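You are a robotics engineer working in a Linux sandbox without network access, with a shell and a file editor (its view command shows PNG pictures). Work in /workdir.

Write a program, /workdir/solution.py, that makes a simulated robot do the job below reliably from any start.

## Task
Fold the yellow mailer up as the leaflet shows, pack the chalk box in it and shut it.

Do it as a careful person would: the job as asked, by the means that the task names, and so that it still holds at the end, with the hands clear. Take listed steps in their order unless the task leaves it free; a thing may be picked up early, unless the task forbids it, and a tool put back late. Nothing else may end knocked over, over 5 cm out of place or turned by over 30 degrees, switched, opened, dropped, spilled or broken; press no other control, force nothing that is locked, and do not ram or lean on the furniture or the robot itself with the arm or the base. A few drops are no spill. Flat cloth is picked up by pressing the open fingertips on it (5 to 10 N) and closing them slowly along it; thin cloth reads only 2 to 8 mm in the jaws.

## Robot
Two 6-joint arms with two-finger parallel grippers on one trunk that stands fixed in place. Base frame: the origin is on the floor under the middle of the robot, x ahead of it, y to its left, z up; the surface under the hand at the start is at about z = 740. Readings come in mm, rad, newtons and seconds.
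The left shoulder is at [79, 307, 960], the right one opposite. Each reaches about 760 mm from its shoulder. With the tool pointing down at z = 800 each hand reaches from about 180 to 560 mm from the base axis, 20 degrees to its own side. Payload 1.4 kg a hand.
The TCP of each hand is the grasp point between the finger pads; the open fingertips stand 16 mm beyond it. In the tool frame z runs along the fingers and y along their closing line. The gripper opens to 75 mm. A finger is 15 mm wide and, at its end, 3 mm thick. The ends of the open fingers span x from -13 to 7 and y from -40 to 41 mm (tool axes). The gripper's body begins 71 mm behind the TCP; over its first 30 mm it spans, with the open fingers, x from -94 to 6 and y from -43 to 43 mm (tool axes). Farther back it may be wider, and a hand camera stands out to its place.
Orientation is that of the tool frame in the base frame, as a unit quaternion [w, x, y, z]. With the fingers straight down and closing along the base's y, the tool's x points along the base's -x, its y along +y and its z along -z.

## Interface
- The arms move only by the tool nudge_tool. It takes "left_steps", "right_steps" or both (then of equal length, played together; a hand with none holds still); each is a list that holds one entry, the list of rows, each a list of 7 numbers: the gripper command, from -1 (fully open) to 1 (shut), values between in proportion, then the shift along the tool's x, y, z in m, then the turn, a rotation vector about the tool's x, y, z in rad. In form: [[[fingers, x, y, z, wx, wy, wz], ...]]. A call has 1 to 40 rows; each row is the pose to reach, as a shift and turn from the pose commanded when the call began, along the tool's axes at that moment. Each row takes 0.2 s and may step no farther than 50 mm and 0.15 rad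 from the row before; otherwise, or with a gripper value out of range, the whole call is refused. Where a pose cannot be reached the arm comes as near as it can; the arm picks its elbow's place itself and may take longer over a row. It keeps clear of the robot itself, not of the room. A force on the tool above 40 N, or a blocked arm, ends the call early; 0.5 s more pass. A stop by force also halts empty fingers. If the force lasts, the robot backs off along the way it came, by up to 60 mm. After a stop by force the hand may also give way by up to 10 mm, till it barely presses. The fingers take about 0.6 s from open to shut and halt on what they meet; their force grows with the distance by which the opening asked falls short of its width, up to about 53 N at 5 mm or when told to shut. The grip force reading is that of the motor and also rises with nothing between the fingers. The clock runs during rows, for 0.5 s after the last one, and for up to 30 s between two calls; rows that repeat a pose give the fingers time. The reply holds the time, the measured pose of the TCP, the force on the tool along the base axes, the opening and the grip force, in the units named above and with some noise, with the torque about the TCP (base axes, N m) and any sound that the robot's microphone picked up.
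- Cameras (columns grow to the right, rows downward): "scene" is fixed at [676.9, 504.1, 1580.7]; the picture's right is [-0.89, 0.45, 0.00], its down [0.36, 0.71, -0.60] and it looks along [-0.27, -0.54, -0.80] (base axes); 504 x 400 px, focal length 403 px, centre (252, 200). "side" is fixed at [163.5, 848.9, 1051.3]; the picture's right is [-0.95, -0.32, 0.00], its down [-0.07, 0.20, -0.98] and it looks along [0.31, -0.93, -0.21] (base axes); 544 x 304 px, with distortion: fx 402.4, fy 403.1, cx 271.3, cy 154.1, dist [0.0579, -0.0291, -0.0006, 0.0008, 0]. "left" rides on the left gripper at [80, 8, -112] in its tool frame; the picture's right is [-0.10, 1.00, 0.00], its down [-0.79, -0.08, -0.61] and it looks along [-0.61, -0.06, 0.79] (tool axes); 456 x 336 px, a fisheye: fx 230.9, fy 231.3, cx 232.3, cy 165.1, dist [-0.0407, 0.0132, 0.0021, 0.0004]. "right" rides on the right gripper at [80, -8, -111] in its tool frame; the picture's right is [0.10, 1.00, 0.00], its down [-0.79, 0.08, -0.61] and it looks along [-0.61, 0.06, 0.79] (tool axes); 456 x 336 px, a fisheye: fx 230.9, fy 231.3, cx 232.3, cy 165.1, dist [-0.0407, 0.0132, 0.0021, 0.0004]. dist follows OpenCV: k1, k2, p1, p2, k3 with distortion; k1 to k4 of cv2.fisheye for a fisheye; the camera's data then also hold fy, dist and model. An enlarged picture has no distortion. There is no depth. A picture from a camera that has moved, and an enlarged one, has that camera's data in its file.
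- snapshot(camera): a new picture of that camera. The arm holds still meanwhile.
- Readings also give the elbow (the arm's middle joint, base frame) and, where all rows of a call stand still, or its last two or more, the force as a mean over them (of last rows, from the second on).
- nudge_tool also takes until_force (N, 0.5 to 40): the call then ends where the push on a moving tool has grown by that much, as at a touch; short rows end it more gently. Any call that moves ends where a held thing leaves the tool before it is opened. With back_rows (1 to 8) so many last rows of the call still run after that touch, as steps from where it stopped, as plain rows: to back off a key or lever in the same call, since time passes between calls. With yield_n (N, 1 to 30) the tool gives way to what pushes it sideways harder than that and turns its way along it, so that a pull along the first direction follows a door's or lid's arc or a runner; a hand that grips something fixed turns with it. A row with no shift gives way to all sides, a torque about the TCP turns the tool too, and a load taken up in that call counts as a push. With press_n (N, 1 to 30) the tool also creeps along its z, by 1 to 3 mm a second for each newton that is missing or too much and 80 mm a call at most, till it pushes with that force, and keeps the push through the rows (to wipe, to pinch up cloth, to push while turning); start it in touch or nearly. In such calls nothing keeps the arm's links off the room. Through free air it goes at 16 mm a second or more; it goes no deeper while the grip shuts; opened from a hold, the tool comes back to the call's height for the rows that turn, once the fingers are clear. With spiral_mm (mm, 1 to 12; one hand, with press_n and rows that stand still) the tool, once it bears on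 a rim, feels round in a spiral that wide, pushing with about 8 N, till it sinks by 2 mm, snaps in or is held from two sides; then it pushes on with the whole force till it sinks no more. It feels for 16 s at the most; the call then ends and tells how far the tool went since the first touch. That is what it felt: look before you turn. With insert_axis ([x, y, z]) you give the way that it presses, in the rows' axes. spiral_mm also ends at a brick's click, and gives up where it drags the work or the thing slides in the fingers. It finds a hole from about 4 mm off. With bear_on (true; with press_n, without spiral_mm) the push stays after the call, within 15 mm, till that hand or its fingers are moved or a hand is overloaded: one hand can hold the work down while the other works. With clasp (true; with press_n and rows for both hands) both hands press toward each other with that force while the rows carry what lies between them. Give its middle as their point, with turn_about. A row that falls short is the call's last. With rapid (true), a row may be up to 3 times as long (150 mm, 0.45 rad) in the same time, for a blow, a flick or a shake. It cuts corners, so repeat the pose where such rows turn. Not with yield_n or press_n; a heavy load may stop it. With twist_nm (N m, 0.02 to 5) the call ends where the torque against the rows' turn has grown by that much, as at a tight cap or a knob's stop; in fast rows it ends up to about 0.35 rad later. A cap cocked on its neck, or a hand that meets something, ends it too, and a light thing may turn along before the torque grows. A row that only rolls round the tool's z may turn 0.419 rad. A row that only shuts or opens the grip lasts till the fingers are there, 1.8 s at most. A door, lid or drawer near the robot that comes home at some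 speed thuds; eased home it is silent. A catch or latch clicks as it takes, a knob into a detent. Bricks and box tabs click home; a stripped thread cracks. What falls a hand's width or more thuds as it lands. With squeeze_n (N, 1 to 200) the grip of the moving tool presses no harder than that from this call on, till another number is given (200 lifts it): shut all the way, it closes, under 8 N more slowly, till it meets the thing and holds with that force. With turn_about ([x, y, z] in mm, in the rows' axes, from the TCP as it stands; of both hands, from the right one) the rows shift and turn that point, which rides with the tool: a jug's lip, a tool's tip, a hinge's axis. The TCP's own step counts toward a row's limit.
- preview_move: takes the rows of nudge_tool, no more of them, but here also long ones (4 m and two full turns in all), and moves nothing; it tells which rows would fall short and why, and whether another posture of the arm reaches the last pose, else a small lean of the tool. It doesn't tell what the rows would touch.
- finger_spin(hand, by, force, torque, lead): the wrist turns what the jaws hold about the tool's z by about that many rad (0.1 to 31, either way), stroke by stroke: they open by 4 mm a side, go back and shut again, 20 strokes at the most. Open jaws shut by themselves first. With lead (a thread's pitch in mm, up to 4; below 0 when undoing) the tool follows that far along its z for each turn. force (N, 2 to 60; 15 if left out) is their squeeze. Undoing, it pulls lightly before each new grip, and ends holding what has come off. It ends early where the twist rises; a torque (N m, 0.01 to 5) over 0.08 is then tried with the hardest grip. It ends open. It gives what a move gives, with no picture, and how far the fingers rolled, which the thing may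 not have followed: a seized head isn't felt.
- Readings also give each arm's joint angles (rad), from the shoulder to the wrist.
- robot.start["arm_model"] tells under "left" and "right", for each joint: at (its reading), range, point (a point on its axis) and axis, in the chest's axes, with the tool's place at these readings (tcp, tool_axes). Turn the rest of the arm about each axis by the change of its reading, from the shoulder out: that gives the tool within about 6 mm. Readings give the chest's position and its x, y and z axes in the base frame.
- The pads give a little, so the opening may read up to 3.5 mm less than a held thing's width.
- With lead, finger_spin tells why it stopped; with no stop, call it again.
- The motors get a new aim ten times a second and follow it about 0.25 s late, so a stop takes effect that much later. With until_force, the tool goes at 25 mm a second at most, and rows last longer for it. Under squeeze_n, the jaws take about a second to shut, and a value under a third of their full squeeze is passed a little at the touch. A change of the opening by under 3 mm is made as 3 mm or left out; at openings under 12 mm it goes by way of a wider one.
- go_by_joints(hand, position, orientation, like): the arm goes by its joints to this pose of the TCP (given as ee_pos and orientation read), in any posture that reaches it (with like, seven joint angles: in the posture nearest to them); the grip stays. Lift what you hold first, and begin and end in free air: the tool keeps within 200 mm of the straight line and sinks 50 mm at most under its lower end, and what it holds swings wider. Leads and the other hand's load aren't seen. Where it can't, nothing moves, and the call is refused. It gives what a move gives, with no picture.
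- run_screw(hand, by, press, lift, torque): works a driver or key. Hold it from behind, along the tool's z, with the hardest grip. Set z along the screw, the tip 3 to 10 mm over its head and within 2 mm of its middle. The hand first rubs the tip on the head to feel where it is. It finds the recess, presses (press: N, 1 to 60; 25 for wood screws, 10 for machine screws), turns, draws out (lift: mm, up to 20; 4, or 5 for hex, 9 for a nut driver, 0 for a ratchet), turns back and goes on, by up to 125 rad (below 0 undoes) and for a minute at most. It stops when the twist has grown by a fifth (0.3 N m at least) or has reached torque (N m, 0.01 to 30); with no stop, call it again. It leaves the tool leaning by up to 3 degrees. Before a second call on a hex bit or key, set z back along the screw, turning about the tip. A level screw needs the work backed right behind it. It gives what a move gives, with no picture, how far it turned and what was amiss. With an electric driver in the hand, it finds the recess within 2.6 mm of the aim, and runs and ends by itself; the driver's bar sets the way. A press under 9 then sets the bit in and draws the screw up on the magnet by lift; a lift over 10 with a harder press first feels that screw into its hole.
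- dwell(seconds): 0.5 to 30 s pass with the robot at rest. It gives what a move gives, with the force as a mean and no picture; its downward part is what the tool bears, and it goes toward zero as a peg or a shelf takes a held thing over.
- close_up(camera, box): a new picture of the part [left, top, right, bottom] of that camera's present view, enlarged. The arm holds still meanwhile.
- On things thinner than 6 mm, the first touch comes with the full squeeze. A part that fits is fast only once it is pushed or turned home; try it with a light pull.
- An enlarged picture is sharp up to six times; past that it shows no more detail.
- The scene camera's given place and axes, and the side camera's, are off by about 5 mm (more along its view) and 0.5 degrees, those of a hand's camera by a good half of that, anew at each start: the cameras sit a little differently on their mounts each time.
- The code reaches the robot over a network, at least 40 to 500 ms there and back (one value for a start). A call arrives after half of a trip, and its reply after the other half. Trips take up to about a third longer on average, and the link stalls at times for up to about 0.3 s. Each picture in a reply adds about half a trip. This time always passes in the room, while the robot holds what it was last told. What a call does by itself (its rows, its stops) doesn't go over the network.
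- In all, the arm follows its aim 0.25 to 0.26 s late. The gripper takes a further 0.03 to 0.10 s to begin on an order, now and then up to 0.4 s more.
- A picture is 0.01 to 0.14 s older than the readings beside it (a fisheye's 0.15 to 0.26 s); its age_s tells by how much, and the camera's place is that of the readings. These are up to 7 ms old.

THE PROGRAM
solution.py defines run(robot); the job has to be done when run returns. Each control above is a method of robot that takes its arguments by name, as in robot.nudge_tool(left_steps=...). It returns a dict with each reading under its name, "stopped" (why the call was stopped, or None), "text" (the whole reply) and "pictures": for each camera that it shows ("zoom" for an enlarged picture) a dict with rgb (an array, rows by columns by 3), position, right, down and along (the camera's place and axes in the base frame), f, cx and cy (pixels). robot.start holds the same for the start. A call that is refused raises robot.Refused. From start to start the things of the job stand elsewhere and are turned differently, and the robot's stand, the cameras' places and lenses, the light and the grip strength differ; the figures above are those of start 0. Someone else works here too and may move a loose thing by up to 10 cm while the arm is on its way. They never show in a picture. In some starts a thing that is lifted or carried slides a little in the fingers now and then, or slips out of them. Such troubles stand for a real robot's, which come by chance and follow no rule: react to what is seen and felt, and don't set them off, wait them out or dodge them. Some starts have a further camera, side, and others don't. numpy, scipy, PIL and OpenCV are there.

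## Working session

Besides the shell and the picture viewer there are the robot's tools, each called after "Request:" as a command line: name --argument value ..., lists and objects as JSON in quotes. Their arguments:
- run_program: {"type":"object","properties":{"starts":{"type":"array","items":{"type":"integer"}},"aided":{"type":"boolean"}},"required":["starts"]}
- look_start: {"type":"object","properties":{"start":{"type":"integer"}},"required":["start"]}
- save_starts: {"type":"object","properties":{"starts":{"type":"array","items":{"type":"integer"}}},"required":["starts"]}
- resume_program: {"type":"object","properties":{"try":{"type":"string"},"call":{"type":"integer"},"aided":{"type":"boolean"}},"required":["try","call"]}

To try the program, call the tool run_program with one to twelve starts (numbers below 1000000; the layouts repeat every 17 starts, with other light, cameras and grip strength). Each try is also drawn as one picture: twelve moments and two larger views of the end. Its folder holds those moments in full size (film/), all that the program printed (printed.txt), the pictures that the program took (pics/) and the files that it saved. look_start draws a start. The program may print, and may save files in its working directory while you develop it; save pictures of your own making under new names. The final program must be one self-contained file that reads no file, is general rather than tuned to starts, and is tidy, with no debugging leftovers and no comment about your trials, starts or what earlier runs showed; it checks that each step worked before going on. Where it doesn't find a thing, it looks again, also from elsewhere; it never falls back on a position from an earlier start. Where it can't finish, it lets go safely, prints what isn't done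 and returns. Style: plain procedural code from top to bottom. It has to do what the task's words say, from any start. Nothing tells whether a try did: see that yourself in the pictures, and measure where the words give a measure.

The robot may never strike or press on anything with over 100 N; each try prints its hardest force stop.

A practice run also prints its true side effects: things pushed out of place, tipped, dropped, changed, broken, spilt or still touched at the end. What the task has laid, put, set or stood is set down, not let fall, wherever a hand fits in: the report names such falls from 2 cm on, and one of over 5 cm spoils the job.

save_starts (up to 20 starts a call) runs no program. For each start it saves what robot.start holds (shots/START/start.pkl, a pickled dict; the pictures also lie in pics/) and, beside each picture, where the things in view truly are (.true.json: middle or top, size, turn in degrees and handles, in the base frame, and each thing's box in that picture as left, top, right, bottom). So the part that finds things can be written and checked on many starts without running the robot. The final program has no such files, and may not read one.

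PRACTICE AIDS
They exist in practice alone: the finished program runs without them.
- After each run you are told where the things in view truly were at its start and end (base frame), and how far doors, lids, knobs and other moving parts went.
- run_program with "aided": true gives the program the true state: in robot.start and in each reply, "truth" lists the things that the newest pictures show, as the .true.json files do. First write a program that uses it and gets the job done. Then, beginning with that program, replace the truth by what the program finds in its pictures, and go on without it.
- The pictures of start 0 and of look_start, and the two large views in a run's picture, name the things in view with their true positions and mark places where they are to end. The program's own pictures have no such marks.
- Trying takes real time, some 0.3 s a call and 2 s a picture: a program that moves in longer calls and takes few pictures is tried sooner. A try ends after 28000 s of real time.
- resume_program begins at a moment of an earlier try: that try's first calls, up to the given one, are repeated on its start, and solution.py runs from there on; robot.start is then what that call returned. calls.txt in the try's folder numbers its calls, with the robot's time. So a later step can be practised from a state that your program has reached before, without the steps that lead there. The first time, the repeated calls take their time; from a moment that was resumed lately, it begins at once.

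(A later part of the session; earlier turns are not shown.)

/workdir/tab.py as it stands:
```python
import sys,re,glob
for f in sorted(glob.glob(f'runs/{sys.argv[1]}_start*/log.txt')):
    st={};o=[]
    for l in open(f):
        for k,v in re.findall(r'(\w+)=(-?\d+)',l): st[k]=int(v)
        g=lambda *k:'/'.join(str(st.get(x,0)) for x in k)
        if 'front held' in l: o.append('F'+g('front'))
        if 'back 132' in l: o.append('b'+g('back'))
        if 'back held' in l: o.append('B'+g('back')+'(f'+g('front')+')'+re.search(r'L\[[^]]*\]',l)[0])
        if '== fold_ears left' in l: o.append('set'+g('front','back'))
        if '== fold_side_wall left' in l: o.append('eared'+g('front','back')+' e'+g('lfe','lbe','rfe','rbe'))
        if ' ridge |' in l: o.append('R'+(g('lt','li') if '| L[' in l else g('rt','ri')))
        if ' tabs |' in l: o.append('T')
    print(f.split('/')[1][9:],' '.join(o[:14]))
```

```bash
cd /workdir && cat p/10_lid.py p/99_run.py p/dev.py
```

```text
# ---------------------------------------------------------------- packing

def chalk_is_packed():
    """Whether the last look showed enough green inside the walls."""
    inside = place(S.mailer, np.mgrid[-44:45:4, -76:77:4, 20:21].T[0])
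    shares = [(sample(view.green, project(view, inside)[0]) > 0).mean() for view in S.views]
    note(f'green {np.round(100 * np.array(shares))}')  #dev
    return np.median(shares) > 0.1


def pack_chalk(h='right'):
    if chalk_is_packed():
        return
    bring_box(BOX_SPOT, 25, 8)
    park(OTHER[h])
    goal = S.mailer @ pose([0, -16, CARD], rz(90))
    chalk, grip = pick_up_chalk(h, goal, (32, 40))

    def over_floor(z, along=0, ahead=0):
        """Tilted a little, so that the hand stays off the lid."""
        return goal @ pose([along, ahead, z]) @ about(np.array([0, 26, 0]), rx(-13)) @ grip

    along, ahead, _ = place(inv(goal), chalk[:3, 3])
    lane = min(along, -174)
    move({h: [shifted(chalk, z=16) @ grip, over_floor(14, lane, ahead), over_floor(14, lane, 14)]}, carrying=True)
    need(abs(opening(h) - CHALK[1]) < 7, 'the chalk box slipped')
    S.chalk = goal @ pose([lane, 14, 0])
    move({h: [over_floor(66, -150, 14), over_floor(66, 0, 8), over_floor(30, 0, 2)]}, carrying=True, hold=0)
    move({h: over_floor(2)}, step=6, carrying=True)
    peek('set', h)  #dev
    move(grips={h: 61}, hold=2, squeeze_n=200)
    move({h: [over_floor(30, -8, 2), over_floor(90, -30, 8)]}, hold=0)
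    S.chalk = goal
    look()
    need(chalk_is_packed(), 'the chalk box is not in the mailer')


# ---------------------------------------------------------------- the lid's wings

def sideways(lean):
    """Tool axes, in the lid's frame, for fingers that come from the left and close across the card."""
    return np.array([[-sind(lean), cosd(lean), 0], [0, 0, -1], [-cosd(lean), -sind(lean), 0]]).T


def wing_grip(h, angle, back=0):
    frame = frame_of(h + ' wing', **{h + ' wing': angle})
    return mirrored(h, frame, pose([170, 110, CARD / 2], sideways(68)) @ pose([0, 0, -16 - back]))


def crease_wings():
    """Pinch both wings and turn one after the other, while the other one holds the lid."""
    if min(S.angles[h + ' wing'] for h in HANDS) < 45:
        bring_box(LID_SPOT, 12, 5)
        now = {h: S.angles[h + ' wing'] for h in HANDS}
        travel({h: wing_grip(h, now[h], 60) for h in HANDS}, dict.fromkeys(HANDS, 40))
        S.bending = ['lid', 'left wing', 'right wing']
        move({h: wing_grip(h, now[h]) for h in HANDS})
        move(grips=dict.fromkeys(HANDS, 0), hold=2)
        need(min(map(opening, HANDS)) > 0.6, 'a wing is not in the fingers')
        for left, right, pause in ((116, 20, 4), (50, 20, 0), (50, 116, 4), (62, 62, 0)):
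            goal = {'left': left, 'right': right}
            shares = steps(0, 1, 8 / max(abs(goal[h] - now[h]) for h in HANDS))
            move({h: [wing_grip(h, now[h] + t * (goal[h] - now[h])) for t in shares] for h in HANDS},
                 step=10, turn=0.149, hold=0)
            now = goal
            if pause:
                wait(pause)
                peek('wing', *HANDS)  #dev
        move(grips=dict.fromkeys(HANDS, 30), hold=2)
        move({h: wing_grip(h, 62, 70) for h in HANDS}, hold=0)
        S.angles.update({'left wing': 62, 'right wing': 62})
        look()
    need(min(S.angles[h + ' wing'] for h in HANDS) >= 45, 'the wings are not creased')


def flap_grip(h, angle, back=0):
    frame = frame_of('flap', flap=angle, lid=S.angles['lid'] - np.interp(angle, [30, 80], [0, 8]))
    return mirrored(h, frame, pose([238, 0, CARD / 2], sideways(0) @ ry(-4)) @ pose([0, 0, -16 - back]))


def crease_flap(h='right'):
    """Bend the flap half way only: its spring is what will hold the lid shut."""
    start = S.angles['flap']
    if start < 42:
        def turned(angle):
            crease = place(frame_of('flap'), [217.6, 0, 0])
            return loaded(h, flap_grip(h, angle), -min(9, (angle - start) / 4) * UP, crease)

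        park(OTHER[h])
        travel({h: flap_grip(h, start, 45)}, {h: 40})
        S.bending = ['lid', 'flap']
        move({h: flap_grip(h, start)})
        move(grips={h: 0}, hold=2)
        need(opening(h) > 0.6, 'the flap is not in the fingers')
        move({h: [turned(angle) for angle in steps(start, 98, 8)]}, step=10, turn=0.149)
        wait(3)
        peek('flap', h)  #dev
        need(opening(h) > 0.6, 'the flap slipped')
        move({h: [turned(angle) for angle in steps(98, 65, 8)] + [flap_grip(h, 55)]}, step=10, turn=0.149, hold=0)
        move(grips={h: 30}, hold=2)
        move({h: flap_grip(h, 55, 60)}, hold=0)
        S.angles['flap'], S.bending = 52, ['lid']
        look()
    need(S.angles['flap'] >= 42, 'the flap is not creased')


def flatten_wings():
    """Push the wings over with one finger each and squeeze them flat on the lid; they spring back to square."""
    def astride(out, before, width, force=0):
        poses = {}
        for h in HANDS:
            T = mirrored(h, frame_of('lid'), pose([158, 87.4 + out, before - width / 2], sideways(76)) @ pose(-TIP))
            poses[h] = loaded(h, T, -SIDE[h] * force * S.mailer[:3, 1])
        return poses

    def go_through(places, **options):
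        poses = [astride(*where) for where in places]
        widths = [where[2] for where in places]
        move({h: [both[h] for both in poses] for h in HANDS}, dict.fromkeys(HANDS, widths), **options)

    if min(S.angles[h + ' wing'] for h in HANDS) < 87:
        travel(astride(70, 28, 44), dict.fromkeys(HANDS, 44))
        S.bending = ['lid', 'left wing', 'right wing']
        go_through([(24, 27, 44)], step=15)
        go_through([(29 * cosd(angle) + 2, 29 * sind(angle), 44, force)
                    for angle, force in ((75, 0.5), (90, 2), (105, 3), (120, 3.5), (130, 4))], step=8)
        go_through([(-26, 27, 32, 3), (-29, 17, 22, 2), (-30, 8, 13)], step=4)
        move(grips=dict.fromkeys(HANDS, 0), hold=0)
        peek('flat', *HANDS)  #dev
        go_through([(-28, 24, 34), (-10, 36, 46), (60, 36, 46)], step=10, hold=0)
        S.angles.update({'left wing': 95, 'right wing': 95})
        look()
    need(min(S.angles[h + ' wing'] for h in HANDS) >= 87, 'the wings are not square to the lid')


# ---------------------------------------------------------------- shutting

def on_card(h, name, point, **angles):
    """A point of a panel at these angles, in the mailer's frame as aim() takes it."""
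    return place(inv(S.mailer) @ frame_of(name, **angles), point)


def lower_lid(h='right'):
    """Bear on the lid's edge with the straight side of the fingers, so that it stays half down."""
    def rail(lid, up=0):
        return aim(h, S.mailer, on_card(h, 'lid', [217.6, 0, -1], lid=lid) + up * UP, 0, 0, 64, np.array([5.5, 0, -6]))

    start = S.angles['lid']
    if start < 30:
        park(OTHER[h])
        travel({h: rail(start, 50)}, {h: 0})
        S.bending = ['lid', 'flap']
        move({h: rail(start, 8)})
        move({h: [loaded(h, rail(lid), -2 * UP) for lid in steps(start, 70, 5)]}, step=8)
        wait(6)
        peek('lowered', h)  #dev
        move({h: [rail(lid) for lid in steps(70, 30, 8)] + [rail(30, 40)]}, step=12, hold=0)
        S.angles['lid'] = 40
        look()
    need(S.angles['lid'] >= 30, 'the lid has not come down')


def on_lid(h, lid, force=0, off=0, width=72):
    """The rear finger of the open hand bears on the middle of the lid; the front one stays above the front wall."""
    T = aim(h, S.mailer, on_card(h, 'lid', [165, 8, -off], lid=lid), -90, 16, -3, fingertip(width / 2))
    return loaded(h, T, -force * UP, place(T, fingertip(SIDE[h] * width / 2)))


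def tuck_flap(h):
    """Straddle the lid's edge and steer the flap in behind the front wall; the other hand is a fence behind the box."""
    other, backward = OTHER[h], S.mailer[:3, 0]
    lid, flap = S.angles['lid'], S.angles['flap']

    def guide(lid, flap, off=0):
        p = on_card(h, 'flap', [243.6, 8, -off], lid=lid, flap=flap)
        return aim(h, S.mailer, p, -90, 16, max(0, lid - 59), fingertip(-26))

    def fence(x, y=0, z=44):
        return aim(other, S.mailer, [x, y, z], 0, 65, -4, np.array([5.5, 0, 16]))

    def stage(to_lid, to_flap):
        force = frame_of('flap', lid=to_lid, flap=to_flap)[:3, 2] * 0.04 * max(0, to_flap - max(flap, 0.5 * to_flap - 6))
        return {h: (guide(to_lid, to_flap), force - UP), other: (fence(57), -backward * (force @ backward))}

    travel({other: fence(70, 130, 55), h: shifted(guide(lid, flap, 8), z=45)}, {other: 0, h: 52})
    move({other: fence(70, 60), h: guide(lid, flap, 8)})
    move({other: [fence(70), fence(60)]})
    way = [(lid + t * (55 - lid), flap + t * max(7, 57 - flap)) for t in (0.3, 0.65, 1)]
    way += [(58, 75), (58, 88), (58, 100), (58, 110), (60, 112), (66, 110), (70, 107), (75, 103)]
    trace([stage(*angles) for angles in way], limit=12)
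    peek('guided', *HANDS)  #dev
    move({h: on_lid(h, 77, 2, width=56), other: fence(70)}, {h: 56}, step=6)
    peek('lifted', *HANDS)  #dev
    move({h: on_lid(h, 77, 2), other: fence(70, 130, 55)}, {h: 72})


def shut_lid(h='right'):
    """Tuck the flap in, unless it already holds the lid down, and press the lid home."""
    if S.angles['lid'] < 86:
        S.bending = ['lid', 'flap']
        if S.angles['lid'] < 68:
            tuck_flap(h)
        else:
            park(OTHER[h])
            travel({h: on_lid(h, S.angles['lid'], off=45)}, {h: 72})
            move({h: on_lid(h, S.angles['lid'], off=8)})
        for lid, force in ((84, 4), (92, 6), (93, 12)):
            move({h: on_lid(h, lid, force)}, step=6)
        wait(10)
        peek('pressed', h)  #dev
        move({h: [on_lid(h, 93), on_lid(h, 93, off=110)]}, step=10)
        S.angles.update(lid=90, flap=89)
        wait(10)
        look()
    need(S.angles['lid'] >= 86, 'the lid has not stayed shut')

# ---------------------------------------------------------------- the job

def begin(robot):
    S.robot, S.reading, S.arm_model = robot, robot.start, robot.start['arm_model']
    S.rest_chain = {h: chain(h, S.arm_model[h]['at']) for h in HANDS}
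    S.errors, S.scene_error, S.surveys = dict.fromkeys(HANDS, USUAL_ERRORS), BASE, []
    S.aim, S.grip = {h: read_pose(h) for h in HANDS}, {h: opening(h) for h in HANDS}
    S.adrift, S.clicks = set(), 0
    S.mailer, S.angles, S.bending, S.chalk = on_table(370, 100, 0), dict(FLAT), (), None
    S.far = 595  # the table is free up to here, and as far as the blank reaches at first
    S.scene = make_view('scene', robot.start['pictures']['scene'])


def let_go():
    """Come free of whatever the hands touch or hold."""
    low = [h for h in HANDS if clearance(hand(h), obstacles(), opening(h)) < 30]
    move({h: hand(h) for h in HANDS}, hold=0)
    pinching = {h: min(75, opening(h) + 25) for h in HANDS if opening(h) > S.grip[h] + 0.6}
    if pinching:
        move(grips=pinching, hold=2, squeeze_n=200)
    if low:
        withdraw(*low)


def insist(step, *args):
    """Do a step; after a setback let go, look at everything again and try anew."""
    if not checkpoint(step, *args):  #dev
        return  #dev
    for S.setbacks in range(5):
        try:
            return step(*args)
        except (Setback, S.robot.Refused) as trouble:
            note(f'SETBACK {trouble}', *HANDS)  #dev
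            with suppress(Setback, S.robot.Refused):
                let_go()
                look()
            need(S.setbacks < 4, str(trouble))


def get_bearings():
    S.angles = dict(FLAT)
    find_blank()
    calibrate()
    align_scene_camera()
    S.first_spot = on_table(np.clip(S.mailer[0, 3] - 30, 310, 345), 35, 4)
    set_gauge()  #dev


def prepare_blank():
    """Bring the blank before the robot, and learn the arms' errors there as well."""
    S.angles = dict(FLAT)
    bring_blank(S.first_spot)
    calibrate()
    set_gauge()  #dev


def run(robot):
    begin(robot)
    try:
        insist(get_bearings)
        insist(set_chalk_aside)
        insist(prepare_blank)
        for h in HANDS:
            insist(raise_side_edge, h)
        insist(raise_front_edge)
        insist(raise_flap_edge)
        insist(fold_front_wall)
        insist(fold_back_wall)
        for h in HANDS:
            insist(fold_ears, h)
        for h in HANDS:
            insist(fold_side_wall, h)
            insist(press_tabs_home, h)
        insist(pack_chalk)
        insist(crease_wings)
        insist(crease_flap)
        insist(flatten_wings)
        insist(lower_lid)
        insist(shut_lid)
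        print('The chalk box is packed and the mailer is shut.')
    except Setback as trouble:
        print('The job is not done:', trouble)
    with suppress(Setback, robot.Refused):
        park(*HANDS)
import gzip, pickle, glob, time, os, traceback
np.set_printoptions(precision=1, suppress=True, linewidth=200)
D = SimpleNamespace(log=None, true={}, shown={}, things={}, calls=0, gauge=BASE, level=1, n=0, skip_to=None, stop_at=None, lean=False, seen={}, t0=time.time())
def short(k): return 'flap' if k == 'tuck flap' else k.replace('lid wing', 'wing').replace('wall top', 'top').replace(' wall', '')
def truth_mailer(things):
    LOC={'back wall':([82,0],[56,0]),'front wall':([-81.7,0],[-56,0]),'lid':([162.8,0],[107.9,0]),'tuck flap':([240.8,0],[217.8,0])}
    for n,s in (('left',1),('right',-1)):
        LOC.update({n+' back ear':([80.4,117.7*s],[82.5,93.35*s]),n+' front ear':([-80.4,117.8*s],[-82.5,93.35*s]),n+' inner wall':([0,178.1*s],[0,152.6*s]),n+' outer wall':([0,121.9*s],[0,95.7*s]),n+' wall top':([0,150.3*s],[0,147.8*s]),n+' lid wing':([164.9,106.8*s],[162,87.5*s])})
    T={t['name']:t for t in things};m=T['yellow mailer'];A=[[0,0]];B=[m['centre'][:2]]
    flat=all(abs(t.get('now',0))<2 for n,t in T.items() if n.startswith('yellow'))
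    for n,(c,p) in LOC.items():
        t=T.get('yellow mailer '+n)
        if t and flat: A+=[c,p];B+=[t['centre'][:2],t['pivot'][:2]]
        elif t and ('outer' in n or n in('back wall','front wall')): A+=[p];B+=[t['pivot'][:2]]
    A=np.array(A,float);B=np.array(B,float)
    if len(A)<3: return on_table(*m['centre'][:2],m['yaw']+90)
    a=A-A.mean(0);b=B-B.mean(0);th=np.degrees(np.arctan2((a[:,0]*b[:,1]-a[:,1]*b[:,0]).sum(),(a*b).sum()))
    return on_table(*(B.mean(0)-rz(th)[:2,:2]@A.mean(0)),th)
def log(*a):
    if D.log: print(*a, file=D.log, flush=True)
def absorb(r):
    if 'truth' not in r: return
    for t in r['truth']:
        n = t['name']
        if n.startswith('yellow') and 'now' in t: D.true[short(n[14:])] = t['now']
        if n == 'chalk box':
            if n in D.things and np.linalg.norm(np.subtract(t['centre'], D.things[n]['centre'])) > 3: log('   chalk now', t['centre'], t['yaw'], t['tilt'])
        D.things[n] = t
    if any(t['name'] == 'yellow mailer' for t in r['truth']):
        M = truth_mailer(r['truth'])
        if hasattr(D, 'M') and gap(M, D.M)[0] > 8: log('   mailer now', M[:2, 3], round(heading_of(M)))
        D.M = M
class Spy:
    def __init__(s, robot): s.r = robot; s.start = robot.start; s.Refused = robot.Refused
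    def __getattr__(s, name):
        def call(**kw):
            r = getattr(s.r, name)(**kw); D.calls += 1; D.clock = r.get('clock', getattr(D, 'clock', 0)); absorb(r)
            if r.get('stopped'): log('STOP', r['stopped'][:110])
            for k in r:
                if k.startswith(('left hand', 'right hand', 'heard')): log('KEY', k[:10], str(r[k])[:200])
            return r
        return call
def abbr(k): return k if ' ' not in k else ''.join(w[0] for w in k.split())
def note(tag, *hs, level=1, frame=None):
    if level > D.level or not D.log: return
    M = frame if frame is not None else S.mailer if S.mailer is not None else BASE
    o = [f"{S.reading['clock']:.0f} {tag}"]
    for h in hs:
        H = inv(M) @ hand(h); f = np.array(S.reading[h + '_ft_force']) @ M[:3, :3]
        o.append(f"{h[0].upper()}{place(H, TIP).round().astype(int)} F{f.round().astype(int)}" + (f" op{opening(h):.1f}" if opening(h) > .3 else ''))
    t = {k: v for k, v in D.true.items() if abs(v - D.shown.get(k, 0)) > 1.5}; D.shown.update(t)
    if t: o.append(' '.join(f"{abbr(k)}={v:.0f}" for k, v in sorted(t.items())))
    log(re.sub(r'\[ +', '[', re.sub(' +', ' ', ' | '.join(o))))
def peek(tag, *hs, level=1):
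    if level <= D.level and D.log and D.true: S.robot.snapshot(camera='scene')
    note(tag, *hs, level=level)
def slim(v): return SimpleNamespace(camera=v.camera, lens=v.lens, q=v.q, given=v.given, pose=v.pose, clear=np.packbits(v.card != 0))
def dump(kind, x):
    if not D.log: return
    D.n += 1
    if kind == 'survey': x = dict(mailer=x.mailer, views=[slim(s.view) for s in x.sightings])
    pickle.dump(dict(data=x, M=getattr(D, 'M', None), gauge=D.gauge, true=dict(D.true), errors=S.errors, clock=S.reading['clock']), gzip.open(f'{kind}{D.n:03d}.pkl', 'wb', 1))
def bare(surveys):
    return [SimpleNamespace(mailer=u.mailer, sightings=[SimpleNamespace(view=SimpleNamespace(camera=s.view.camera, q=s.view.q, given=s.view.given), relative=s.relative, good=s.good, weights=s.weights) for s in u.sightings]) for u in surveys]
def checkpoint(step, *args):
    """Says whether to do this step."""
    name = ' '.join([step.__name__, *args])
    if D.skip_to:
        if name != D.skip_to: return False
        D.skip_to = None
    log(f'== {name} call {D.calls} t {S.reading["clock"]:.0f} real {time.time() - D.t0:.0f}')
    if D.log:
        s = {k: v for k, v in vars(S).items() if k not in ('robot', 'reading', 'surveys', 'scene', 'views')}
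        if step.__name__ == 'pack_chalk': s['views'] = [SimpleNamespace(lens=v.lens, pose=v.pose, green=v.green) for v in S.views]
        if hasattr(S, 'scene'): s['scene'] = SimpleNamespace(camera='scene', lens={**S.scene.lens, 'rgb': S.scene.lens['rgb'][..., :1] * 0}, pose=S.scene.pose, card=S.scene.card.astype('i1'))
        s['surveys'] = bare(S.surveys); s['reading'] = {k: v for k, v in S.reading.items() if k not in ('pictures', 'truth')}
        pickle.dump((name, s, {k: v for k, v in vars(D).items() if k not in ('log', 't0', 'level', 'skip_to', 'stop_at', 'lean')}), gzip.open(f'cp{D.calls:04d}_{name.replace(" ", "_")}.pkl', 'wb', 1))
    if name == D.stop_at: raise StopIteration
    return True
def set_gauge():
    if hasattr(D, 'M'): D.gauge = S.mailer @ inv(D.M); note(f'gauge {S.mailer[:2, 3] - D.M[:2, 3]} {heading_of(D.gauge):.1f}')
def compare(mailer, angles):
    if not hasattr(D, 'M'): return ''
    E = inv(D.gauge @ D.M) @ mailer
    bad = {k: (round(angles[k]), round(v)) for k, v in D.true.items() if abs(angles[k] - v) > 3}
    return f"err{E[:2, 3]} {heading_of(E):.1f} " + ' '.join(f'{abbr(k)}:{a}/{b}' for k, (a, b) in bad.items())
def checked(views, changed, seen):
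    dump('look', dict(views=[slim(v) for v in views], changed=changed, mailer=S.mailer, angles=dict(S.angles), seen=seen))
    q, mailer, angles = seen
    t = '' if D.true else ' '.join(f'{abbr(k)}={v:.0f}' for k, v in angles.items() if abs(v - D.seen.get(k, 0)) > 2.5 or k in changed and len(changed) < 5); D.seen = dict(angles)
    note(f'look{D.n} q{q:.2f} M{mailer[:2, 3].round().astype(int)} {heading_of(mailer):.0f} {t}' + compare(mailer, angles))
    if D.lean and D.true:
        M = D.gauge @ D.M
        wrong = [k for k in angles if abs(angles[k] - D.true.get(k, 0)) > 14 and 'top' not in k and 'inner' not in k]
        off = gap(M, mailer)[0] > 6 or gap(M, mailer)[1] > .05
        if wrong or off or q < .6:
            log('LEAN', wrong, off)
            return 1, M if off else mailer, {k: D.true.get(k, 0) for k in angles}
    return seen
run_job, begin_job = run, begin
def dev_run(robot, level=1, stop_at=None, lean=False, cp=None, instead=None):
    global begin
    D.log, D.level, D.stop_at, D.lean = open('log.txt', 'w'), level, stop_at, lean
    r = robot.start
    if r['clock'] == 0: absorb(r)
    else:
        name, s, d = pickle.load(gzip.open(glob.glob(f'/workdir/runs/{cp}*.pkl')[0], 'rb'))
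        vars(S).update(s); vars(D).update(d); D.skip_to = instead or name; log('resumed', name, d['clock'], r['clock'], r.get('left_ee_pos'), s['reading']['left_ee_pos'])
        def begin(robot): S.robot = robot
    try: run_job(Spy(robot)); log(f'END t {D.clock:.0f} real {time.time() - D.t0:.0f}')
    except StopIteration: print('stopped at', stop_at)
    except Exception: log(traceback.format_exc()); print('crashed')
```

```bash
cd /workdir && cat p/03_model.py p/06_look.py p/07_chalk.py
```

```text
# ---------------------------------------------------------------- the mailer's panels

CARD = 1.6  # thickness
CHALK = np.array([100.0, 52.0, 24.0])


def make_panel(parent, hinge, axis, outline):
    """A panel as it lies in the flat blank, with points along its rim and over its face."""
    outline = np.array(outline, float)
    turning = np.sign(cv2.contourArea(outline.astype('f4'), True))
    rim, outward = [], []
    for a, b in zip(outline, np.roll(outline, -1, 0)):
        n = int(round(np.linalg.norm(b - a) / 5))
        rim += [[*(a + (b - a) * (k + 0.5) / n), CARD / 2] for k in range(n)]
        outward += [turning * unit([b[1] - a[1], a[0] - b[0], 0])] * n
    corner = outline.min(0) - 2
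    mask = np.zeros(np.ceil(2 * (outline.max(0) + 2 - corner)).astype(int)[::-1], 'u1')
    cv2.fillPoly(mask, [np.round(2 * (outline - corner)).astype('i4')], 1)
    rows, columns = np.nonzero(mask[20::40, 20::40])
    face = np.c_[corner + 10 + 20 * np.c_[columns, rows], np.full(len(rows), CARD / 2)]
    return SimpleNamespace(parent=parent, hinge=np.array([*hinge, CARD / 2]), axis=np.array([*axis, 0.0]),
                           rim=np.array(rim), outward=np.array(outward), face=face, corner=corner, mask=mask)


def make_panels():
    def whole(half):
        return half + [(x, -y) for x, y in half[::-1]]

    notch = [(-107.2, 10.5), (-101.8, 9.1), (-98, 5.2), (-96.7, 0)]
    flap = [(217.6, 82.6), (241, 82.6), (249.6, 80.9), (256.9, 76), (261.8, 68.7), (263.5, 60)]
    ear = np.array([(57.8, 93.3), (58.5, 140.6), (62.2, 143.8), (90.2, 143.8), (104.3, 118.8), (106.2, 93.3)])
    outer = np.array([(-56, 95.6), (-56, 147.2), (56, 147.2), (56, 95.6)])
    top = np.array([(-53.3, 147.2), (-53.2, 152.6), (53.2, 152.6), (53.3, 147.2)])
    inner = [(53.2, 152.6), (50.6, 201.2), (39.5, 201.2), (38, 202.8), (21.5, 202.8), (20, 201.2)]
    inner = np.array(inner + [(-x, y) for x, y in inner[::-1]])
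    wing = np.array([(110, 87.2), (112, 96), (117.3, 104.7), (124, 111.3), (132, 117.5), (156, 130.1),
                     (196.6, 130.1), (212, 87.2)])
    panels = {
        'floor': make_panel(None, (0, 0), (1, 0), whole([(-56, 95.6), (56, 95.6)])),
        'front': make_panel('floor', (-56, 0), (0, 1), whole([(-56, 93.1), (-107.2, 93.1)] + notch)),
        'back': make_panel('floor', (56, 0), (0, -1), whole([(56, 93.1), (107.9, 93.1)])),
        'lid': make_panel('back', (107.9, 0), (0, -1), whole([(107.9, 87.2), (217.6, 87.2)])),
        'flap': make_panel('lid', (217.6, 0), (0, -1), whole(flap)),
    }
    for side, s in SIDE.items():
        for name, parent, y, outline in (('front ear', 'front', 93.3, ear * [-1, 1]), ('back ear', 'back', 93.3, ear),
                                         ('outer', 'floor', 95.6, outer), ('top', side + ' outer', 147.7, top),
                                         ('inner', side + ' top', 152.6, inner), ('wing', 'lid', 87.4, wing)):
            panels[f'{side} {name}'] = make_panel(parent, (0, y * s), (s, 0), outline * [1, s])
    return panels


PANELS = make_panels()
FLAT = {name: 0.0 for name in PANELS if name != 'floor'}
RIM = {key: np.vstack([getattr(panel, key) for panel in PANELS.values()]) for key in ('rim', 'outward')}
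RIM_PANEL = np.repeat(np.arange(len(PANELS)), [len(panel.rim) for panel in PANELS.values()])


def lineage(name):
    """A panel, the one that it hangs on, and so on, short of the floor."""
    return [] if name == 'floor' else [name] + lineage(PANELS[name].parent)


def hanging_on(name):
    """Which of the panels move with this one."""
    return [name in lineage(other) for other in PANELS]


def rise_of(name):
    """How steeply a panel rises from the table."""
    return sum(S.angles[crease] for crease in lineage(name))


def panel_frames(mailer, angles):
    """For each panel, the motion that takes it from the flat blank to its place."""
    frames = {'floor': mailer}
    for name, angle in angles.items():
        panel = PANELS[name]
        frames[name] = frames[panel.parent] @ about(panel.hinge, rotv(panel.axis * np.radians(angle)))
    return frames


def frame_of(name, **angles):
    """A panel's frame as the mailer stands now, or with other angles at some creases."""
    return panel_frames(S.mailer, {**S.angles, **angles})[name]


def carry(frames, panels, points):
    """Points of the flat blank, each moved with its own panel."""
    T = np.array(list(frames.values()))[panels]
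    return np.einsum('nij,nj->ni', T[:, :3, :3], points) + T[:, :3, 3]


def card_points():
    frames = panel_frames(S.mailer, S.angles)
    return np.vstack([place(frames[name], np.vstack([panel.rim, panel.face])) for name, panel in PANELS.items()])


def on_panel(name, points):
    panel = PANELS[name]
    cells = np.round(2 * (points[..., :2] - panel.corner)).astype(int)
    return panel.mask[np.clip(cells[..., 1], 0, panel.mask.shape[0] - 1),
                      np.clip(cells[..., 0], 0, panel.mask.shape[1] - 1)] > 0


def first_hit(frames, eye, points):
    """Along the rays from the eye through the points: how far beyond each the card is met, and its normal there."""
    share, normals = np.full(len(points), 99.0), np.zeros(points.shape)
    for name, frame in frames.items():
        origin, rays = place(inv(frame), eye), (points - eye) @ frame[:3, :3]
        t = np.clip((CARD / 2 - origin[2]) / (rays[:, 2] + 1e-9), -1, 99)
        hit = (t > 0) & (t < share) & on_panel(name, origin + t[:, None] * rays)
        share[hit], normals[hit] = t[hit], frame[:3, 2] * np.sign(origin[2])
    return (share - 1) * np.linalg.norm(points - eye, axis=1), normals


# ---------------------------------------------------------------- looking

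# For each new look: the hands' lean, how far and how much turned the mailer is sought, and how well it has to fit.
LOOKS = ((0, 32, 8), 120, 30, 0.72), ((0, 15, 15), 260, 180, 0.67), ((0, 40, 20), 60, 18, 0.6)


def take_views(hands, lean):
    """Pictures of the mailer from these hands, raised beside it, and from the fixed camera."""
    card, things = card_points(), obstacles(*set(HANDS) - set(hands))
    target = (card.min(0) + card.max(0)) / 2
    goals = {h: viewpoint(h, target, lean, np.clip(target[1], -60, 140), (330, 380, 440), things) for h in hands}
    travel({h: HOME[h] if T is None else T for h, T in goals.items()}, dict.fromkeys(hands, 0), hold=2)
    return [hand_view(h) for h in hands] + [scene_view(target, 250)]


def likeliest_angle(views, mailer, angles, name):
    def score(angle):
        trial = {**angles, name: angle}
        found, missed = map(np.sum, support(views, mailer, trial, 3.5))
        return found - missed + 2 * yellow_covered(views, mailer, trial) - 0.1 * abs(angle - angles[name])

    trials = np.arange(-60 if name.endswith('ear') else -6, 112, 3 if name in ('back', 'lid') else 6)
    return max([angles[name], *trials], key=score)


def interpret(views, mailer, angles):
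    """How well the mailer can be made to suit the views, from 0 to 1, and its place and angles for that."""
    def evidence(name, angles):
        return [count[hanging_on(name)].sum() for count in support(views, mailer, angles, 3.5)]

    doubts = dict.fromkeys(angles, 3)
    mailer, angles = fit_mailer(views, mailer, angles, {}, (16, 8))
    for name in angles:
        found, missed = evidence(name, angles)
        if name in S.bending or missed > found + 10 and not name.endswith('top'):
            trial = {**angles, name: likeliest_angle(views, mailer, angles, name)}
            if name in S.bending or evidence(name, trial)[0] > 1.5 * found + 20:
                angles, doubts[name] = trial, 15
    mailer, angles = fit_mailer(views, mailer, angles, doubts, (6, 4, 3))
    found, missed = map(np.sum, support(views, mailer, angles))
    left_over = np.mean([yellow_left_over(view, mailer, angles) for view in views if view.camera in HANDS])
    return found / (found + missed + 15) - left_over, mailer, angles


def look(hands=HANDS):
    """See where the mailer stands now and how it is bent, above all at the creases last worked on."""
    for lean, span, turn, enough in LOOKS:
        S.views = views = take_views(hands, lean)
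        seen = interpret(views, S.mailer, S.angles)
        if seen[0] < 0.8:
            moved = search_mailer(views, S.angles, S.mailer, span, turn, 8 + span / 25)[0]
            seen = max(seen, interpret(views, moved, S.angles), key=lambda seen: seen[0])
        seen = checked(views, S.bending, seen)  #dev
        if seen[0] > 0.5:
            S.mailer = seen[1]
        if seen[0] > enough:
            S.angles, S.bending = seen[2], ()
            return
    raise Setback('the mailer is not recognised')


def find_blank():
    """Find the flat blank anywhere before the robot."""
    for lean in ((0, 15, 15), (0, 30, 25), (-40, 10, 25)):
        views = [S.scene] + [hand_view(h) for h in HANDS]
        mailer, score = search_mailer(views, FLAT, on_table(370, 100, 0), 280, 180, 20)
        note(f'blank score {score:.2f}')  #dev
        if score > 0.7:
            S.mailer = fit_mailer(views, search_mailer(views, FLAT, mailer, 20, 6, 5)[0], FLAT, {}, (25, 12))[0]
            S.far = max(S.far, card_points()[:, 0].max() + 20)
            return
        travel({h: aim(h, BASE, [340, 150, 960], *lean) for h in HANDS}, hold=1)
        S.scene = make_view('scene', S.robot.snapshot(camera='scene')['pictures']['scene'])
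    raise Setback('the mailer is not found')


def align_scene_camera():
    park(*HANDS)
    sighting = sight_blank(scene_view(place(S.mailer, [60, 0, 0]), 280), S.mailer, (30, 18, 10, 6, 4, 3))
    note(f'scene {sighting.good} {sighting.camera[:3, 3] - sighting.view.given[:3, 3]}')  #dev
    if sighting.good:
        S.scene_error = sighting.camera @ inv(sighting.view.given)


def green_patch(view):
    """The outline of the largest green patch in a view, laid at the height of the chalk box's top."""
    corner, cell, top = np.array([130, -480]), 1.5, TABLE + CHALK[2]
    rows, columns = np.mgrid[:620, :440]
    pixels, inside = project(view, np.dstack([corner + cell * np.dstack([columns, rows]), np.full(rows.shape, top)]))
    green = cv2.morphologyEx((sample(view.green, pixels) * inside > 0).astype('u1'), cv2.MORPH_CLOSE, np.ones((9, 9)))
    blobs = cv2.findContours(green, cv2.RETR_EXTERNAL, cv2.CHAIN_APPROX_NONE)[0]
    hull = max(map(cv2.convexHull, blobs), key=cv2.contourArea, default=None)
    return None if hull is None or cv2.contourArea(hull) * cell ** 2 < 600 else corner + cell * hull[:, 0]


def chalk_in(view):
    """The pose of the chalk box, if the view shows enough of it lying flat."""
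    hull, eye, top = green_patch(view), view.pose[:3, 3], TABLE + CHALK[2]
    if hull is None:
        return None
    ways = np.array([(cosd(a), sind(a)) for a in range(0, 360, 10)])
    farthest = hull[(hull @ ways.T).argmax(0)]
    pixels, inside = project(view, np.insert(farthest[:, None] + 4 * ways, 2, top, axis=2))
    cut_off = ~(inside & (sample(view.green, pixels) != 0)).all(1)

    def errors(x):
        corners = x[:2] + np.array([(1, 1), (1, -1), (-1, 1), (-1, -1)]) * CHALK[:2] / 2 @ rz(x[2])[:2, :2].T
        feet = eye[:2] + (corners - eye[:2]) * (eye[2] - top) / (eye[2] - TABLE)
        beyond = (np.vstack([corners, feet]) @ ways.T).max(0) + x[3] - (farthest * ways).sum(1)
        return np.where(cut_off & (beyond > 0), beyond / 10, beyond)

    fit = min((least_squares(errors, [*hull.mean(0), heading, 0], loss='soft_l1') for heading in (0, 60, 120)),
              key=lambda fit: fit.cost)
    note(f'chalk {view.camera} {fit.x} worst {np.abs(fit.fun).max():.1f} cut {cut_off.mean():.2f}', level=2)  #dev
    fits = np.abs(fit.fun).max() < 4.5 and abs(fit.x[3] + 2) < 3.5 and cut_off.mean() < 0.6
    return on_table(*fit.x[:3]) if fits else None


# ---------------------------------------------------------------- the chalk box

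CHALK_REST = on_table(560, -180, 90)  # clear of all the folding


def find_chalk(h):
    """Look for the chalk box: where it was last seen, where something green shows, and all over the table."""
    spots = [(400, -160), (520, -130), (300, -260), (480, -290), (330, -20), (520, 20)]
    for spot in spots if S.chalk is None else [S.chalk[:2, 3]] + spots:
        for _ in range(2):
            T = viewpoint(h, np.r_[spot, TABLE], (0, 5, 12), 200, (270, 330, 400), obstacles(OTHER[h]))
            travel({h: HOME[h] if T is None else T}, {h: 0}, hold=1)
            view = hand_view(h)
            patch, chalk = green_patch(view), chalk_in(view)
            if chalk is not None:
                S.chalk = chalk
                return
            if patch is None:
                break
            spot = (patch.min(0) + patch.max(0)) / 2
    raise Setback('the chalk box is not found')


def chalk_grip(h, goal, leans):
    """Of the grips across the box, the first with which the hand has room both there and at the goal."""
    def merit(choice):
        poses = [shifted(T, z=z) @ choice[1] for T in (choice[0], goal) for z in (0, 60)]
        free = things.query(place(poses[0], np.vstack(hand_parts(75)[2:])))[0].min()
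        return min(15, free, *(room(T, 75) for T in poses), *(15 + 500 * (slack(h, T) - 0.1) for T in poses))

    things = obstacles()
    ends = sorted((S.chalk @ pose(R=rz(turn)) for turn in (0, 180)), key=lambda end: gap(end, goal)[1])
    best = max([(end, pose(R=rx(tilt)) @ leaning(BASE, [along, 0, 8], 0, lean, 180))
                for tilt, along in ((0, 0), (0, 22), (10, 0), (-10, 0)) for end in ends for lean in leans], key=merit)
    need(merit(best) > -10, 'the chalk box is out of reach')
    return best


def pick_up_chalk(h, goal, leans):
    """Grip the chalk box; gives its pose and the hand's pose relative to it."""
    find_chalk(h)
    for _ in range(6):
        chalk, grip = chalk_grip(h, goal, leans)
        travel({h: shifted(chalk, z=55) @ grip}, {h: 75}, hold=2)
        seen = chalk_in(hand_view(h))
        note(f'over chalk {None if seen is None else seen[:2, 3] - chalk[:2, 3]}', h)  #dev
        if seen is None:
            find_chalk(h)
        elif gap(seen, chalk)[0] > 6 or abs(sind(heading_of(seen) - heading_of(chalk))) > 0.1:
            S.chalk = seen
        else:
            break
    else:
        raise Setback('the chalk box is not under the hand')
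    shift = settle(h, shifted(chalk, z=55) @ grip, tries=1)
    move({h: shift @ shifted(chalk, z=26) @ grip}, step=12, hold=0)
    move({h: shift @ chalk @ grip}, step=5)
    move(grips={h: 0}, squeeze_n=20)
    note('gripped', h)  #dev
    need(abs(opening(h) - CHALK[1]) < 7, 'the chalk box is not in the fingers')
    return chalk, grip


def set_chalk_aside(h='right'):
    """Carry the chalk box, just over the table, to where it is out of the way."""
    park(OTHER[h])
    chalk, grip = pick_up_chalk(h, CHALK_REST, (15, 30, 45, 0, -15, -28))
    path = [shifted(mix(chalk, CHALK_REST, t), z=16) @ grip for t in (0, 0.25, 0.5, 0.75, 1)]
    move({h: path}, step=25, carrying=True)
    S.chalk = CHALK_REST
    need(abs(opening(h) - CHALK[1]) < 7, 'the chalk box slipped')
    move({h: CHALK_REST @ grip}, step=5)
    move(grips={h: 66}, hold=2, squeeze_n=200)
    withdraw(h)
```

```bash
cd /workdir && python3 tab.py 067 2>&1 | cut -c1-220; awk '/== crease_wings/,0' runs/067_start21/log.txt | cut -c1-200 | head -70
```

```text
18 F162 b122 B139(f122)L[16 22 14] B152(f99)L[10 21 17] set97/91 eared89/87 e90/88/89/90 R100/39 R100/36
19 F151 b126 B148(f98)L[11 19 18] set91/88 eared88/85 e90/86/88/91 R103/50 R94/41
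21 F150 b121 B150(f100)L[12 22 19] set90/90 eared85/86 e90/87/90/89 R100/42 R90/37 R63/58
26 F150 b124 B150(f98)L[11 17 18] set90/90 eared86/86 e89/87/88/90 R103/54 R100/42
27 F39 F158 b123 B144(f110)L[15 22 16] set95/85 eared88/75 e92/88/93/88 R52/65 R36/86 R40/82 R24/98 R31/92
28 F151 b126 B149(f97)L[12 21 18] set90/89 eared86/85 e88/87/89/89 R101/46 R101/45
30 F150 b123 B148(f100)L[13 23 18] set90/88 eared86/84 e88/88/89/89 R100/46 R100/42
31 F148 b121 B147(f100)L[14 22 17] set89/88 eared85/84 e86/90/90/87 R100/52 R100/44
32 F152 b122 B147(f102)L[12 19 18] set91/88 eared87/84 e89/87/88/87 R101/50 R101/40
33 F34 F162 b124 B145(f112)L[12 18 17] set97/84 eared90/77 e92/87/94/88 R58/60 R45/78 R33/88 R36/86 R42/81
34 F153 b125 B149(f100)L[11 21 19] set92/89 eared88/85 e88/89/88/91 R88/33 R93/39
37 F148 b126 B150(f97)L[12 22 18] set89/90 eared83/86 e87/90/90/89 R99/48 R100/44
== crease_wings call 617 t 1510 real 3698
   chalk now [398.0, -16.0, 754.0] 91.0 0
   mailer now [397.    1.8] 1
1540 look38 q0.86 M[398 1] -0 err[-1. 1.3] 0.0 lbe:82/90 rt:91/87 ri:88/92
   chalk now [398.0, -13.0, 754.0] 90.0 0
1563 wing | L[37 75 117] F[0 1 0] op1.1 | R[50 -108 115] F[2 0 0] op1.1 | lw=116 rw=18
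1575 wing | L[39 102 116] F[-1 0 1] op1.1 | R[36 -77 116] F[-1 -2 -1] op1.1 | lw=50 rw=115
1588 look39 q0.86 M[402 3] -1 err[-0.3 0.7] 0.0 lbe:82/90 rt:93/87 | lw=63 rw=61
== crease_flap call 646 t 1588 real 3891
   chalk now [400.0, -14.0, 759.0] 90.0 5
1618 flap | R[49 2 158] F[-1 1 9] op1.1 | flap=96
   chalk now [401.0, -13.0, 754.0] 90.0 0
1631 look40 q0.85 M[402 3] -1 err[-1. 0.7] -0.1 lbe:81/90 li:85/89 rt:95/87 lw:66/63 | flap=54
== flatten_wings call 660 t 1631 real 3984
   chalk now [417.0, -38.0, 754.0] 90.0 0
   mailer now [416. -19.] 0
1658 flat | L[54 56 106] F[1 -1 1] op2.0 | R[56 -57 110] F[-1 0 2] op35.3 | lw=172 rw=74
   chalk now [410.0, -40.0, 754.0] 92.0 0
1668 look41 q0.83 M[405 -25] 3 err[-1.4 1.9] -0.2 lbe:82/90 li:86/89 rt:95/87 | lw=94 rw=68
1668 SETBACK the wings are not square to the lid | L[-62 116 244] F[1 0 0] | R[-72 -51 245] F[0 0 2]
1702 look42 q0.84 M[405 -26] 3 err[-1. 1.3] -0.4 lbe:82/90 li:85/89 rt:95/87
KEY right hand row 22 (row 22: joint 6 at its end (1 is at the shoulder); short by 12.0 mm and 0.087 rad)
   chalk now [416.0, -4.0, 754.0] 89.0 0
   mailer now [412.   12.3] 2
   chalk now [412.0, -1.0, 754.0] 80.0 0
   chalk now [413.0, -4.0, 754.0] 83.0 0
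1724 flat | L[52 57 111] F[-1 1 2] op37.8 | R[52 -51 107] F[0 0 0] op1.6 | lw=112 rw=172
   chalk now [414.0, 33.0, 754.0] 91.0 0
   mailer now [408.4  50.4] 5
   chalk now [293.0, -11.0, 859.0] 128.0 68
   mailer now [276.2 -16.8] 64
1735 look43 q-0.63 M[413 -35] 6 err[45.9 -128.5] -57.5 lo:93/90 lbe:82/90 li:86/89 rt:95/87 lw:66/88 rw:90/94 | lw=88 lid=-6 rw=94
LEAN ['left wing'] True
== lower_lid call 688 t 1735 real 4287
   chalk now [237.0, 322.0, 831.0] 170.0 75
   mailer now [231.1 295.3] 86
1790 lowered | R[-35 2 74] F[1 1 0] | lw=90 lid=-3
   chalk now [230.0, 6.0, 861.0] 129.0 69
   mailer now [213.8   0.9] 66
1799 look44 q-0.45 M[295 -16] 69 err[18. -78.8] 3.8 flap:-4/54 | lw=88
LEAN ['flap'] True
1799 SETBACK the lid has not come down | L[98 -15 237] F[0 -2 -1] op43.7 | R[-82 -102 240] F[0 0 0]
   chalk now [229.0, 13.0, 855.0] 130.0 69
   chalk now [235.0, 53.0, 768.0] 113.0 90
   mailer now [207.2  85. ] 22
1837 look45 q-0.01 M[281 117] 78 err[77.4 4.3] 57.1 lo:69/90 | lid=0
LEAN ['left outer'] True
KEY right hand row 17 (row 17: the arm would meet the robot's body; short by 8.0 mm and 0.0 rad)
1886 lowered | R[27 -3 149] F[5 1 6]
1901 look46 q0.01 M[265 104] 16 err[58.5 -2.2] -4.9 lo:85/90 lid:62/0 flap:81/54
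LEAN ['lid', 'flap'] True
1901 SETBACK the lid has not come down | L[171 195 223] F[1 0 -1] | R[-64 -421 224] F[5 -1 3]
1936 look47 q0.13 M[209 86] 21 err[-0.7 1.5] -0.2 back:0/90
LEAN ['back'] False
KEY right hand row 16 (row 16: the arm would meet the robot's body; short by 3.0 mm and 0.0 rad)
1984 lowered | R[25 0 148] F[3 0 6]
1999 look48 q-0.04 M[265 105] 12 err[58. -1.2] -8.8 lo:85/90 lid:42/0 flap:85/54
LEAN ['lid', 'flap'] True
1999 SETBACK the lid has not come down | L[172 195 224] F[1 -1 1] | R[-65 -421 225] F[4 -1 3]
2034 look49 q0.17 M[213 79] 24 err[0.4 -6.7] 2.3 back:-3/90
LEAN ['back'] True
   mailer now [220.2  90.3] 22
   mailer now [207.2  85. ] 22
KEY right hand row 16 (row 16: the arm would meet the robot's body; short by 4.0 mm and 0.0 rad)
2082 lowered | R[26 -2 148] F[5 0 6]
2097 look50 q0.00 M[269 106] 15 err[62.6 -1.7] -5.9 lo:86/90 lid:45/0 flap:77/54
LEAN ['lid', 'flap'] True
2097 SETBACK the lid has not come down | L[172 195 224] F[0 0 -1] | R[-64 -420 224] F[4 -2 2]
2131 look51 q0.17 M[213 78] 24 err[0.3 -7.9] 2.6 back:-2/90
LEAN ['back'] True
```

```bash
cd /workdir && for d in runs/067_start*; do echo "-- $d"; awk '/== crease_flap/{f=1} /== lower_lid/{f=0} f' $d/log.txt | grep -E "look|flat \||mailer now|KEY|SETB" | sed -E 's/err\[[^]]*\] -?[0-9.]+ //; s/(lbe|rbe|li|ri|rt|lt|lfe|rfe|lo|ro):[0-9]+\/[0-9]+ ?//g' | cut -c1-130; done
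```

```text
-- runs/067_start18
1388 look37 q0.84 M[401 0] -1 lw:66/62 | flap=55
1412 flat | L[56 56 106] F[-1 1 1] op4.2 | R[57 -57 106] F[-1 -1 1] op5.4 | lw=172 rw=172
   mailer now [404.  -30.3] -2
1421 look38 q0.84 M[410 -21] -1 rw:79/82 | lw=92 rw=82
1421 SETBACK the wings are not square to the lid | L[-77 103 245] F[0 0 0] | R[-74 -63 243] F[-1 0 -1]
1436 look39 q0.85 M[411 -21] -2 
1456 flat | L[54 56 107] F[1 2 1] op4.8 | R[54 -57 105] F[0 -1 0] op5.1 | back=90 lw=172 lid=2 rw=172
1465 look40 q0.82 M[415 -21] -2 | lw=98 lid=-0 rw=99
-- runs/067_start19
1237 look32 q0.89 M[412 10] -1 lw:64/61 | flap=55
1265 flat | L[58 57 105] F[0 0 0] op5.6 | R[55 -57 105] F[-2 0 1] op4.7 | back=90 lw=172 rw=172
1274 look33 q0.88 M[418 13] -2 | lw=102 rw=102
-- runs/067_start21
1631 look40 q0.85 M[402 3] -1 lw:66/63 | flap=54
   mailer now [416. -19.] 0
1658 flat | L[54 56 106] F[1 -1 1] op2.0 | R[56 -57 110] F[-1 0 2] op35.3 | lw=172 rw=74
1668 look41 q0.83 M[405 -25] 3 | lw=94 rw=68
1668 SETBACK the wings are not square to the lid | L[-62 116 244] F[1 0 0] | R[-72 -51 245] F[0 0 2]
1702 look42 q0.84 M[405 -26] 3 
KEY right hand row 22 (row 22: joint 6 at its end (1 is at the shoulder); short by 12.0 mm and 0.087 rad)
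   mailer now [412.   12.3] 2
1724 flat | L[52 57 111] F[-1 1 2] op37.8 | R[52 -51 107] F[0 0 0] op1.6 | lw=112 rw=172
   mailer now [408.4  50.4] 5
   mailer now [276.2 -16.8] 64
1735 look43 q-0.63 M[413 -35] 6 lw:66/88 rw:90/94 | lw=88 lid=-6 rw=94
-- runs/067_start26
1295 look34 q0.85 M[405 1] 0 | flap=55
1318 flat | L[56 57 106] F[0 1 1] op4.8 | R[55 -57 106] F[-1 -1 0] op4.8 | lw=172 rw=172
   mailer now [402.7   5. ] 1
1328 look35 q0.85 M[414 4] 1 | lw=92 rw=93
-- runs/067_start27
-- runs/067_start28
1308 look32 q0.86 M[403 4] -0 | flap=55
1337 flat | L[56 57 106] F[-2 1 1] op4.6 | R[56 -56 106] F[-1 1 1] op5.5 | lw=172 rw=172
1347 look33 q0.88 M[403 4] 0 | lw=101 rw=101
-- runs/067_start30
1355 look36 q0.85 M[409 3] 0 | flap=53
   mailer now [412.3  21.6] 0
1381 flat | L[56 57 107] F[1 0 1] op7.3 | R[56 -58 104] F[0 0 -1] op2.2 | back=90 flap=31 lw=172 lid=-1 rw=172
1390 look37 q0.80 M[414 20] -2 flap:47/43 | flap=43 lw=100 rw=101
-- runs/067_start31
   mailer now [433.9   8.7] 1
1380 look35 q0.84 M[419 5] 1 lid:-3/2 lw:67/63 | back=90 flap=48
1401 flat | L[51 56 106] F[0 1 1] op4.8 | R[52 -56 106] F[-2 0 1] op4.8 | lw=172 rw=172
1410 look36 q0.82 M[423 8] 1 | lw=94 rw=92
-- runs/067_start32
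1457 look34 q0.87 M[404 1] -1 lw:65/61 | flap=55
1481 flat | L[55 57 105] F[1 2 1] op4.8 | R[55 -57 106] F[-1 -1 1] op4.6 | lw=172 rw=172
1492 look35 q0.86 M[407 4] -1 | lw=94 rw=95
-- runs/067_start33
-- runs/067_start34
1263 look33 q0.89 M[406 5] -1 | flap=55
1286 flat | L[57 58 106] F[-1 2 1] op4.8 | R[55 -57 105] F[-1 -2 1] op4.8 | lw=172 rw=172
1295 look34 q0.89 M[407 5] -1 | lw=93 rw=93
-- runs/067_start37
1377 look32 q0.83 M[406 2] 1 rw:65/62 | flap=54
1407 flat | L[56 57 106] F[-1 1 2] op5.3 | R[55 -57 106] F[-2 -1 0] op4.8 | lw=172 rw=172
1417 look33 q0.84 M[411 0] 0 | lw=102 rw=102
```

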